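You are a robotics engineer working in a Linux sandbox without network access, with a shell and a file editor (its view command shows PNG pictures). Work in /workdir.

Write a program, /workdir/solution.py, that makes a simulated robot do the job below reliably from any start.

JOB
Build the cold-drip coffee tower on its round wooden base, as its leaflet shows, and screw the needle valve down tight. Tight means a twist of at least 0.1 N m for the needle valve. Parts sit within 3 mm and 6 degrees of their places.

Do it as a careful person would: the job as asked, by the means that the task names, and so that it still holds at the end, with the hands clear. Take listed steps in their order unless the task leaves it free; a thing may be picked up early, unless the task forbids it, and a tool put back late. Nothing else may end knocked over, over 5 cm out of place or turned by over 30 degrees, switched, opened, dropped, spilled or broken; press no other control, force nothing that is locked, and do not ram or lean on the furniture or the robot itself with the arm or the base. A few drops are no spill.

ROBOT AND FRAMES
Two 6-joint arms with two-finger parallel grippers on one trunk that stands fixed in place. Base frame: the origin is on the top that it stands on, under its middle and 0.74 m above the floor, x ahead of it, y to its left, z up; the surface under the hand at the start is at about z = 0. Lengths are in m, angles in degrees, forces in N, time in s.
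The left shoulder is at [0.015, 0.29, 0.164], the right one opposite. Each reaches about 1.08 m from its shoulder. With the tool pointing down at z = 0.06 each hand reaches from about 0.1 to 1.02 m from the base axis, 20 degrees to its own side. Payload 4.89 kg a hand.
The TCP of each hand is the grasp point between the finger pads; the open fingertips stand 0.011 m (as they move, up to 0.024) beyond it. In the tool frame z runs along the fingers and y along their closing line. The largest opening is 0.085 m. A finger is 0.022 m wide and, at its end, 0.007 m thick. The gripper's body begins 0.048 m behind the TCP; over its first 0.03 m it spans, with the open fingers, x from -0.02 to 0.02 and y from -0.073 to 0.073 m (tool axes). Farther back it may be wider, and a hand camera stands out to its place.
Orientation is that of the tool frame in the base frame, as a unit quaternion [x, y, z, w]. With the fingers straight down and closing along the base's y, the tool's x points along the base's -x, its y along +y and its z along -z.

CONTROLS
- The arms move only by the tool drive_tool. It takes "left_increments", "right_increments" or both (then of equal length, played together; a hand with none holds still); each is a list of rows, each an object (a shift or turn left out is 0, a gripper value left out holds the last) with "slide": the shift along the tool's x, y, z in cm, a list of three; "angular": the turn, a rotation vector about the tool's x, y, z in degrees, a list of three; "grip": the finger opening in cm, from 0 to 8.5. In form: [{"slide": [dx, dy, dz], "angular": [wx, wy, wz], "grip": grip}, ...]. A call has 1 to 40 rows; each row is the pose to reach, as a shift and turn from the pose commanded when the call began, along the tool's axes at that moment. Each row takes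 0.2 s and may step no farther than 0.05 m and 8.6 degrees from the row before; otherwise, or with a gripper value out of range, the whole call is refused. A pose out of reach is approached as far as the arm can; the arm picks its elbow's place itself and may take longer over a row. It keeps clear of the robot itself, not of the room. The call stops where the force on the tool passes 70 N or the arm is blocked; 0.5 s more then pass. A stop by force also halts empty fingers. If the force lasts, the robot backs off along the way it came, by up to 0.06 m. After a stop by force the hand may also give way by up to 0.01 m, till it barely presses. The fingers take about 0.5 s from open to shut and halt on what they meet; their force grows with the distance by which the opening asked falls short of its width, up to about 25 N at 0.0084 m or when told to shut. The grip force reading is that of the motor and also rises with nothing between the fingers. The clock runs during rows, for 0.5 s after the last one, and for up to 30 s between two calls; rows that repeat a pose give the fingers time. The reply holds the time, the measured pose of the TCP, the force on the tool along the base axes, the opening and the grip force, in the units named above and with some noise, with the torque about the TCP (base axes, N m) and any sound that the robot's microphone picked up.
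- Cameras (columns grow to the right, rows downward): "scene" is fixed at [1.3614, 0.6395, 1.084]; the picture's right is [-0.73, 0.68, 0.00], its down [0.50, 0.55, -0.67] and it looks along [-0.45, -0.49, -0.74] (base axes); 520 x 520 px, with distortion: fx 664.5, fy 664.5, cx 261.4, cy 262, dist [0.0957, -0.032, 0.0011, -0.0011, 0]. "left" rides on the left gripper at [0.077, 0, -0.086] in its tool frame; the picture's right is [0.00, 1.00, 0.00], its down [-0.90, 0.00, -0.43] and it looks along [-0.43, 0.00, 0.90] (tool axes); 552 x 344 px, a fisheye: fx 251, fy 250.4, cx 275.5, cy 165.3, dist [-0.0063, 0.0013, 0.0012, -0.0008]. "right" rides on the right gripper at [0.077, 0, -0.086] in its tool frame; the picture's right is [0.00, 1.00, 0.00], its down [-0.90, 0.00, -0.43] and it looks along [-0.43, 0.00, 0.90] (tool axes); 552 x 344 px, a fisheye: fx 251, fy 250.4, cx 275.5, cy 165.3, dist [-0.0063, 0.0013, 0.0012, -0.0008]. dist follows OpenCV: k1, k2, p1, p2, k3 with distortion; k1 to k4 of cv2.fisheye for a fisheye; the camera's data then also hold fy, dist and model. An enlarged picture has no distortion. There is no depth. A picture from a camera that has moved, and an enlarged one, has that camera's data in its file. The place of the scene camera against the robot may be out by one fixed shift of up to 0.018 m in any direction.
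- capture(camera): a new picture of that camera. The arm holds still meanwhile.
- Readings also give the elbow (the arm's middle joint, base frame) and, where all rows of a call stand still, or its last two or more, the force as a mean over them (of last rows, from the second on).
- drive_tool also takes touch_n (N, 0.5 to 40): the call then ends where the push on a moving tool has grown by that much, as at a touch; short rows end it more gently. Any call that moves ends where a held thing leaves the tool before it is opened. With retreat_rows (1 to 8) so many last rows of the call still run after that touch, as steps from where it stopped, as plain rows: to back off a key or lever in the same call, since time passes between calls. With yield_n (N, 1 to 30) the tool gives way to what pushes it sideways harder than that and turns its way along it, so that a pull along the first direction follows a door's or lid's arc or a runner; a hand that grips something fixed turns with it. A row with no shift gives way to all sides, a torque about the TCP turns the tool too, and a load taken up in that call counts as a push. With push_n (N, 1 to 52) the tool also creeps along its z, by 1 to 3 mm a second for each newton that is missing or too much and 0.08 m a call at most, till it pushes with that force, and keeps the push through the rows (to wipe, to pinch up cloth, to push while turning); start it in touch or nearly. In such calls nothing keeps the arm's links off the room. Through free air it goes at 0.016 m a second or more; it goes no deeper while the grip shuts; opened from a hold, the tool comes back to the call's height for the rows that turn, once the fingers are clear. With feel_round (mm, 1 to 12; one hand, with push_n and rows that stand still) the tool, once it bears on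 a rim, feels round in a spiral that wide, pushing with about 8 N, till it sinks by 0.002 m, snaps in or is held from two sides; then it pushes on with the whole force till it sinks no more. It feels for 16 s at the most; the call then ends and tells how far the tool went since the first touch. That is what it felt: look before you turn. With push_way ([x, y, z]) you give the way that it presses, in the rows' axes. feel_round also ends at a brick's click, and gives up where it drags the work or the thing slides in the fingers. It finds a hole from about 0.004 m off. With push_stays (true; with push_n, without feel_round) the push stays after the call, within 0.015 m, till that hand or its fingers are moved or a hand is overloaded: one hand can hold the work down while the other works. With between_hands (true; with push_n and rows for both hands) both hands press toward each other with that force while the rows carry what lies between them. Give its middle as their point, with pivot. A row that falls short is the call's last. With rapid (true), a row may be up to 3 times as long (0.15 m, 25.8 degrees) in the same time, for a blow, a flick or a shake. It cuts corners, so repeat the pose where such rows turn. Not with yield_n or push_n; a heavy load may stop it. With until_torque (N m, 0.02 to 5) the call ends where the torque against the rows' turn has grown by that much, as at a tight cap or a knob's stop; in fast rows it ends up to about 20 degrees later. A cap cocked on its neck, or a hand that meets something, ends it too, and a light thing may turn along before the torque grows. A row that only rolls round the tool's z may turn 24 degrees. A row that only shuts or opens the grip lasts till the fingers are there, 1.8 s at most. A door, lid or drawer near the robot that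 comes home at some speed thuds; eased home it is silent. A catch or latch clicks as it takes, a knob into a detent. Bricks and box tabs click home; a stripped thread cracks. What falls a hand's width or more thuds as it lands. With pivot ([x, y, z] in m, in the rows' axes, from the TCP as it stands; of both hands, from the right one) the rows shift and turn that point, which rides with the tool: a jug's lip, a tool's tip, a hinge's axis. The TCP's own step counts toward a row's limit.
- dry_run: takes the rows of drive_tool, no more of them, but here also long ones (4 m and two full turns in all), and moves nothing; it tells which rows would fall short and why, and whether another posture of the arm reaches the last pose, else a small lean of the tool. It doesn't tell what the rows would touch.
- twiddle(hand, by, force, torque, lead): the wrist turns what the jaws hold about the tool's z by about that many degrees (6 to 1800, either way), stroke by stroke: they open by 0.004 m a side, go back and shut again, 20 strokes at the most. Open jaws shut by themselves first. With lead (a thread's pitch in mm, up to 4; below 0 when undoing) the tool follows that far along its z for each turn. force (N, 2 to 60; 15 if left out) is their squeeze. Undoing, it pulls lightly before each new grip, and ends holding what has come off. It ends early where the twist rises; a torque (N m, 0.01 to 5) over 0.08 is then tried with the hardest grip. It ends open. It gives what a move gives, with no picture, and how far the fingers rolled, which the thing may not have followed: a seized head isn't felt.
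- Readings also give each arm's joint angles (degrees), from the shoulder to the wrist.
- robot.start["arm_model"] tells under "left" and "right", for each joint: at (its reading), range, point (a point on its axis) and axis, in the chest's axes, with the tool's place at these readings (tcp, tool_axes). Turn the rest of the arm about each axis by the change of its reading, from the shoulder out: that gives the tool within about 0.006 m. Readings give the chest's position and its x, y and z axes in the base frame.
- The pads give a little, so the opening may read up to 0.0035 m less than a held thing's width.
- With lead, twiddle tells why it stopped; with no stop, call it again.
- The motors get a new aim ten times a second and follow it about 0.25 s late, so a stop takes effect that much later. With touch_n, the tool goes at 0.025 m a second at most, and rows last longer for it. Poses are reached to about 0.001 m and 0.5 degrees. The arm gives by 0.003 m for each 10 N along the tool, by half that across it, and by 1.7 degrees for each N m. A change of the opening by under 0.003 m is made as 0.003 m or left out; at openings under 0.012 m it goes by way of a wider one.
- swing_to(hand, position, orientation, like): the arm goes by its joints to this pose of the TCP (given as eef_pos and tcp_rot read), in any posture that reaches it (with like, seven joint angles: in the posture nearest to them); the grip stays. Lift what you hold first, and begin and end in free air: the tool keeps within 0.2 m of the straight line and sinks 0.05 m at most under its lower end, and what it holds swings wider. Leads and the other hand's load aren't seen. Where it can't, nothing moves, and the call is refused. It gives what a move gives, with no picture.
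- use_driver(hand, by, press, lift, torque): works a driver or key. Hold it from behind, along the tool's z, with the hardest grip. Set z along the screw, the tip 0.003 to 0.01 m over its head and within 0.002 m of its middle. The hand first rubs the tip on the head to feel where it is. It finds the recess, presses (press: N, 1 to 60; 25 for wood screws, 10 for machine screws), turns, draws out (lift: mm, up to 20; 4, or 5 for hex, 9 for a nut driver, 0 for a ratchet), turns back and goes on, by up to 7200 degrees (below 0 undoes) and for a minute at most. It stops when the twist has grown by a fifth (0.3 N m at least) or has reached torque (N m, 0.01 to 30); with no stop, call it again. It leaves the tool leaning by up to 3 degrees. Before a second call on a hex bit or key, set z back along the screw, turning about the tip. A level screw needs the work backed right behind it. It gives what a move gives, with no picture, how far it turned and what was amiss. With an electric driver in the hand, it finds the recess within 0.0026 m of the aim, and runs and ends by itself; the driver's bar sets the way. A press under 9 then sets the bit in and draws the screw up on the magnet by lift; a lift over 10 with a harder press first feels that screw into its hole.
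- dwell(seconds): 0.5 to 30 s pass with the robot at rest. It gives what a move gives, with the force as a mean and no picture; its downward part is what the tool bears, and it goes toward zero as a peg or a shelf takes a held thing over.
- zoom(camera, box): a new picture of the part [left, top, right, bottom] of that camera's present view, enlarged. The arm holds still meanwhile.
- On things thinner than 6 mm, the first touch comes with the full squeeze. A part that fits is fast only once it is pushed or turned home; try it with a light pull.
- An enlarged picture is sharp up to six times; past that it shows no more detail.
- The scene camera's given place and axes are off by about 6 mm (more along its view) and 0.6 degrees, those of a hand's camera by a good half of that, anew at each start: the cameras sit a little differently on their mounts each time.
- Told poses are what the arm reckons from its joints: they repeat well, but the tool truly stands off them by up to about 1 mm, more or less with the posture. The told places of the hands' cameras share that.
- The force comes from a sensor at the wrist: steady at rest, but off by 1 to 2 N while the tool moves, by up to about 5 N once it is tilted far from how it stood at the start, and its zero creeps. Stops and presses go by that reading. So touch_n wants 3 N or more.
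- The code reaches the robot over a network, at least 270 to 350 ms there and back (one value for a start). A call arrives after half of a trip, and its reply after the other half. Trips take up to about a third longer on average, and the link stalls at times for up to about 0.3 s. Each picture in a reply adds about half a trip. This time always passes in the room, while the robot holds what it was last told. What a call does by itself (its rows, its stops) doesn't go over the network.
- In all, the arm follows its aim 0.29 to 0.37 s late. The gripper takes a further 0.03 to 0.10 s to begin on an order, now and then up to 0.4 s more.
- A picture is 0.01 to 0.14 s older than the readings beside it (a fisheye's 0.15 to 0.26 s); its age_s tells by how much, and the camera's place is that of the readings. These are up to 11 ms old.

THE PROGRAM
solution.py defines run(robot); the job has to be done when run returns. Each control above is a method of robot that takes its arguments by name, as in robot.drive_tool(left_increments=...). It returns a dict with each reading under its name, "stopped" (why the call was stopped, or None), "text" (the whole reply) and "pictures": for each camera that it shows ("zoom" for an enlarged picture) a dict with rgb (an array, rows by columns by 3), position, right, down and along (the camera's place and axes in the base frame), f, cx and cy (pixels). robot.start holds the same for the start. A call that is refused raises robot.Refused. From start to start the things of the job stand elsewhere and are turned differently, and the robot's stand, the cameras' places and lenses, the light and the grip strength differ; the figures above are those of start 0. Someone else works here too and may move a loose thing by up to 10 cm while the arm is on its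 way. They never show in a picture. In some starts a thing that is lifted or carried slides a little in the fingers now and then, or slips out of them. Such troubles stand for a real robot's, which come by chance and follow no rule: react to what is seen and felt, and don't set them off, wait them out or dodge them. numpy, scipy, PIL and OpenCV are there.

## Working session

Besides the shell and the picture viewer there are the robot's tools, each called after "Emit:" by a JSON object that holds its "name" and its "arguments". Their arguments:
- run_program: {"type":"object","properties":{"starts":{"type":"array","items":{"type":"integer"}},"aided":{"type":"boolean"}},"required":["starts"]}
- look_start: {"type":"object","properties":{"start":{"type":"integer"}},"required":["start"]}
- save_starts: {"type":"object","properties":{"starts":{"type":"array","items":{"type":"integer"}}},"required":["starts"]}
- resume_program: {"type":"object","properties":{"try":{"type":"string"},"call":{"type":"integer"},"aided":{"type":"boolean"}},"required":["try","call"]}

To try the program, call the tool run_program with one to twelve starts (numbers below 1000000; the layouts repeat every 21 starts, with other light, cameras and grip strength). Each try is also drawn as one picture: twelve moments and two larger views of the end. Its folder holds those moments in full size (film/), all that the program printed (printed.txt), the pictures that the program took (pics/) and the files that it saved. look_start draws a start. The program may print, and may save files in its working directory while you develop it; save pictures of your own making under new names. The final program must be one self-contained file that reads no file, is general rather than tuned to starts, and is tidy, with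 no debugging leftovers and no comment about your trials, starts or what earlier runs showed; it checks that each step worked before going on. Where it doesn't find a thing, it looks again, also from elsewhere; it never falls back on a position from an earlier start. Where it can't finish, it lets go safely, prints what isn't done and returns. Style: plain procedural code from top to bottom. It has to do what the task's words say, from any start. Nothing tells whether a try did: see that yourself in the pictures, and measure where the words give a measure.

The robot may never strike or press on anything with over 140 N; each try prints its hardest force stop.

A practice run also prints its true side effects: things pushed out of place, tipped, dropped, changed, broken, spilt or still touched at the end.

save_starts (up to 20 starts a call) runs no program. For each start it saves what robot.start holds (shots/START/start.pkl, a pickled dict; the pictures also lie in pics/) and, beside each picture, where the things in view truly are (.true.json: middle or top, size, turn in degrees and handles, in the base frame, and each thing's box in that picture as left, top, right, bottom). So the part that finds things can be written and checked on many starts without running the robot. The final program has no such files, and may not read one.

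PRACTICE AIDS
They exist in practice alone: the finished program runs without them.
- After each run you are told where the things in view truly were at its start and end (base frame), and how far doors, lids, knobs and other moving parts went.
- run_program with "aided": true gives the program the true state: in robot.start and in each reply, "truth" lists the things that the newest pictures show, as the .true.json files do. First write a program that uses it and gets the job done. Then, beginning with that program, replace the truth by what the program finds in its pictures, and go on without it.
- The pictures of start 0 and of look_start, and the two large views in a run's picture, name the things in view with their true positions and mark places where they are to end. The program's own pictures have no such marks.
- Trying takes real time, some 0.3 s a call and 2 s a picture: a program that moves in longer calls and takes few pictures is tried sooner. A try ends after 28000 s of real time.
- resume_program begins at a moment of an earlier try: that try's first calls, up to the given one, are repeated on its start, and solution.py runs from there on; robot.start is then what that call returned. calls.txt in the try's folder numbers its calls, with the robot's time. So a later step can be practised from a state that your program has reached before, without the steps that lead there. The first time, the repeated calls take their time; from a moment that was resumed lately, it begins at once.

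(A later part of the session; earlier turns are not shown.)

View /workdir/tmp/end.png

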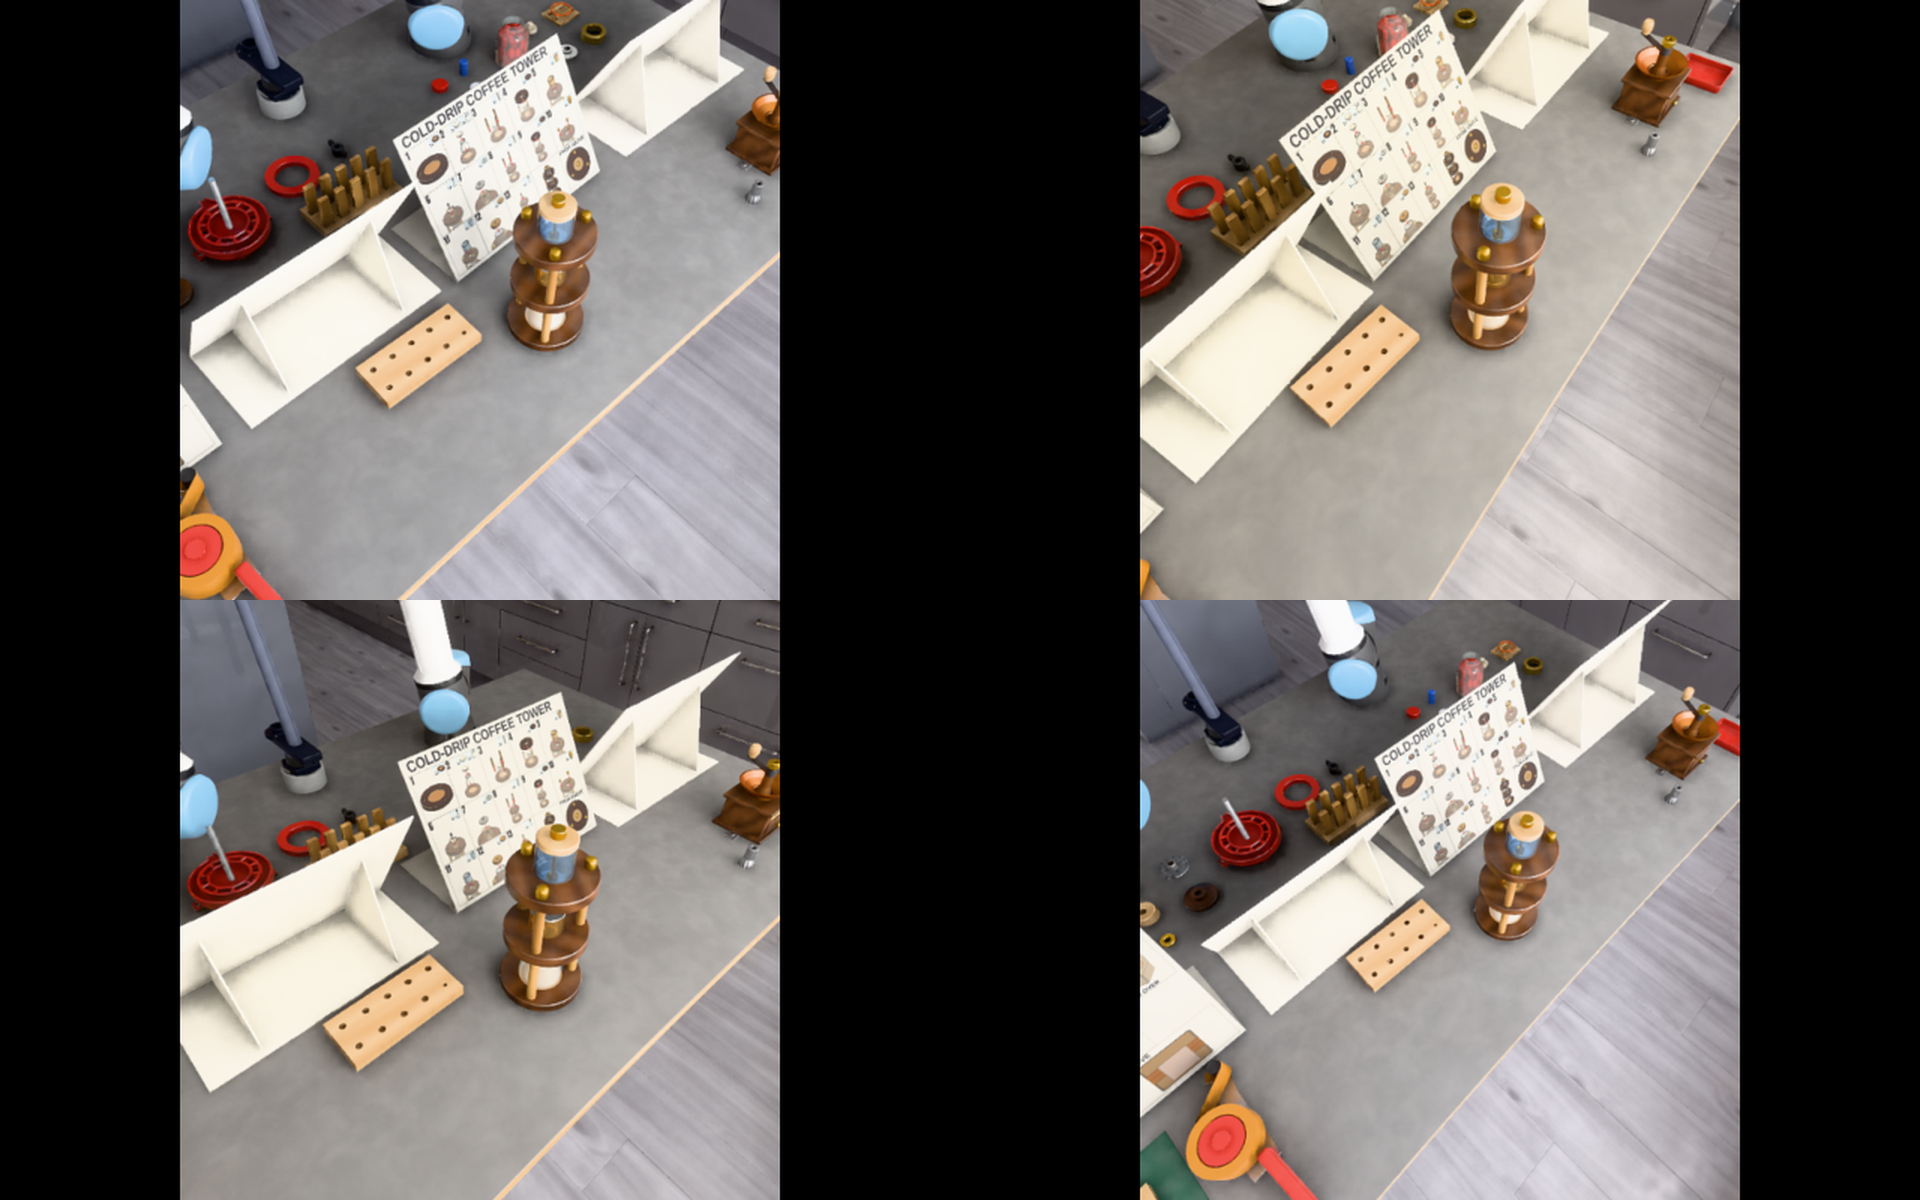

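View /workdir/runs/055_start75/film.png

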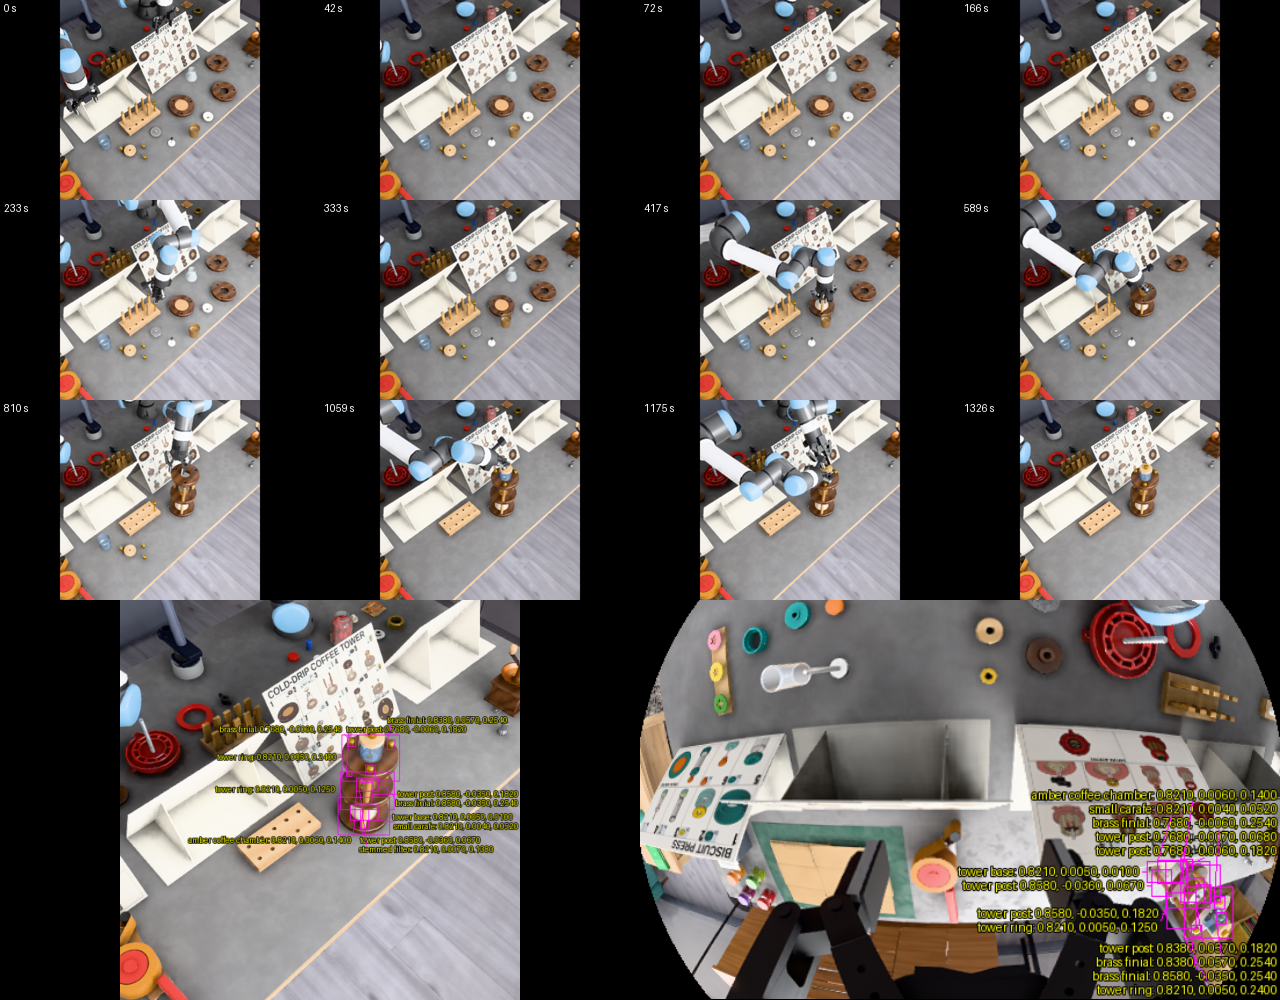

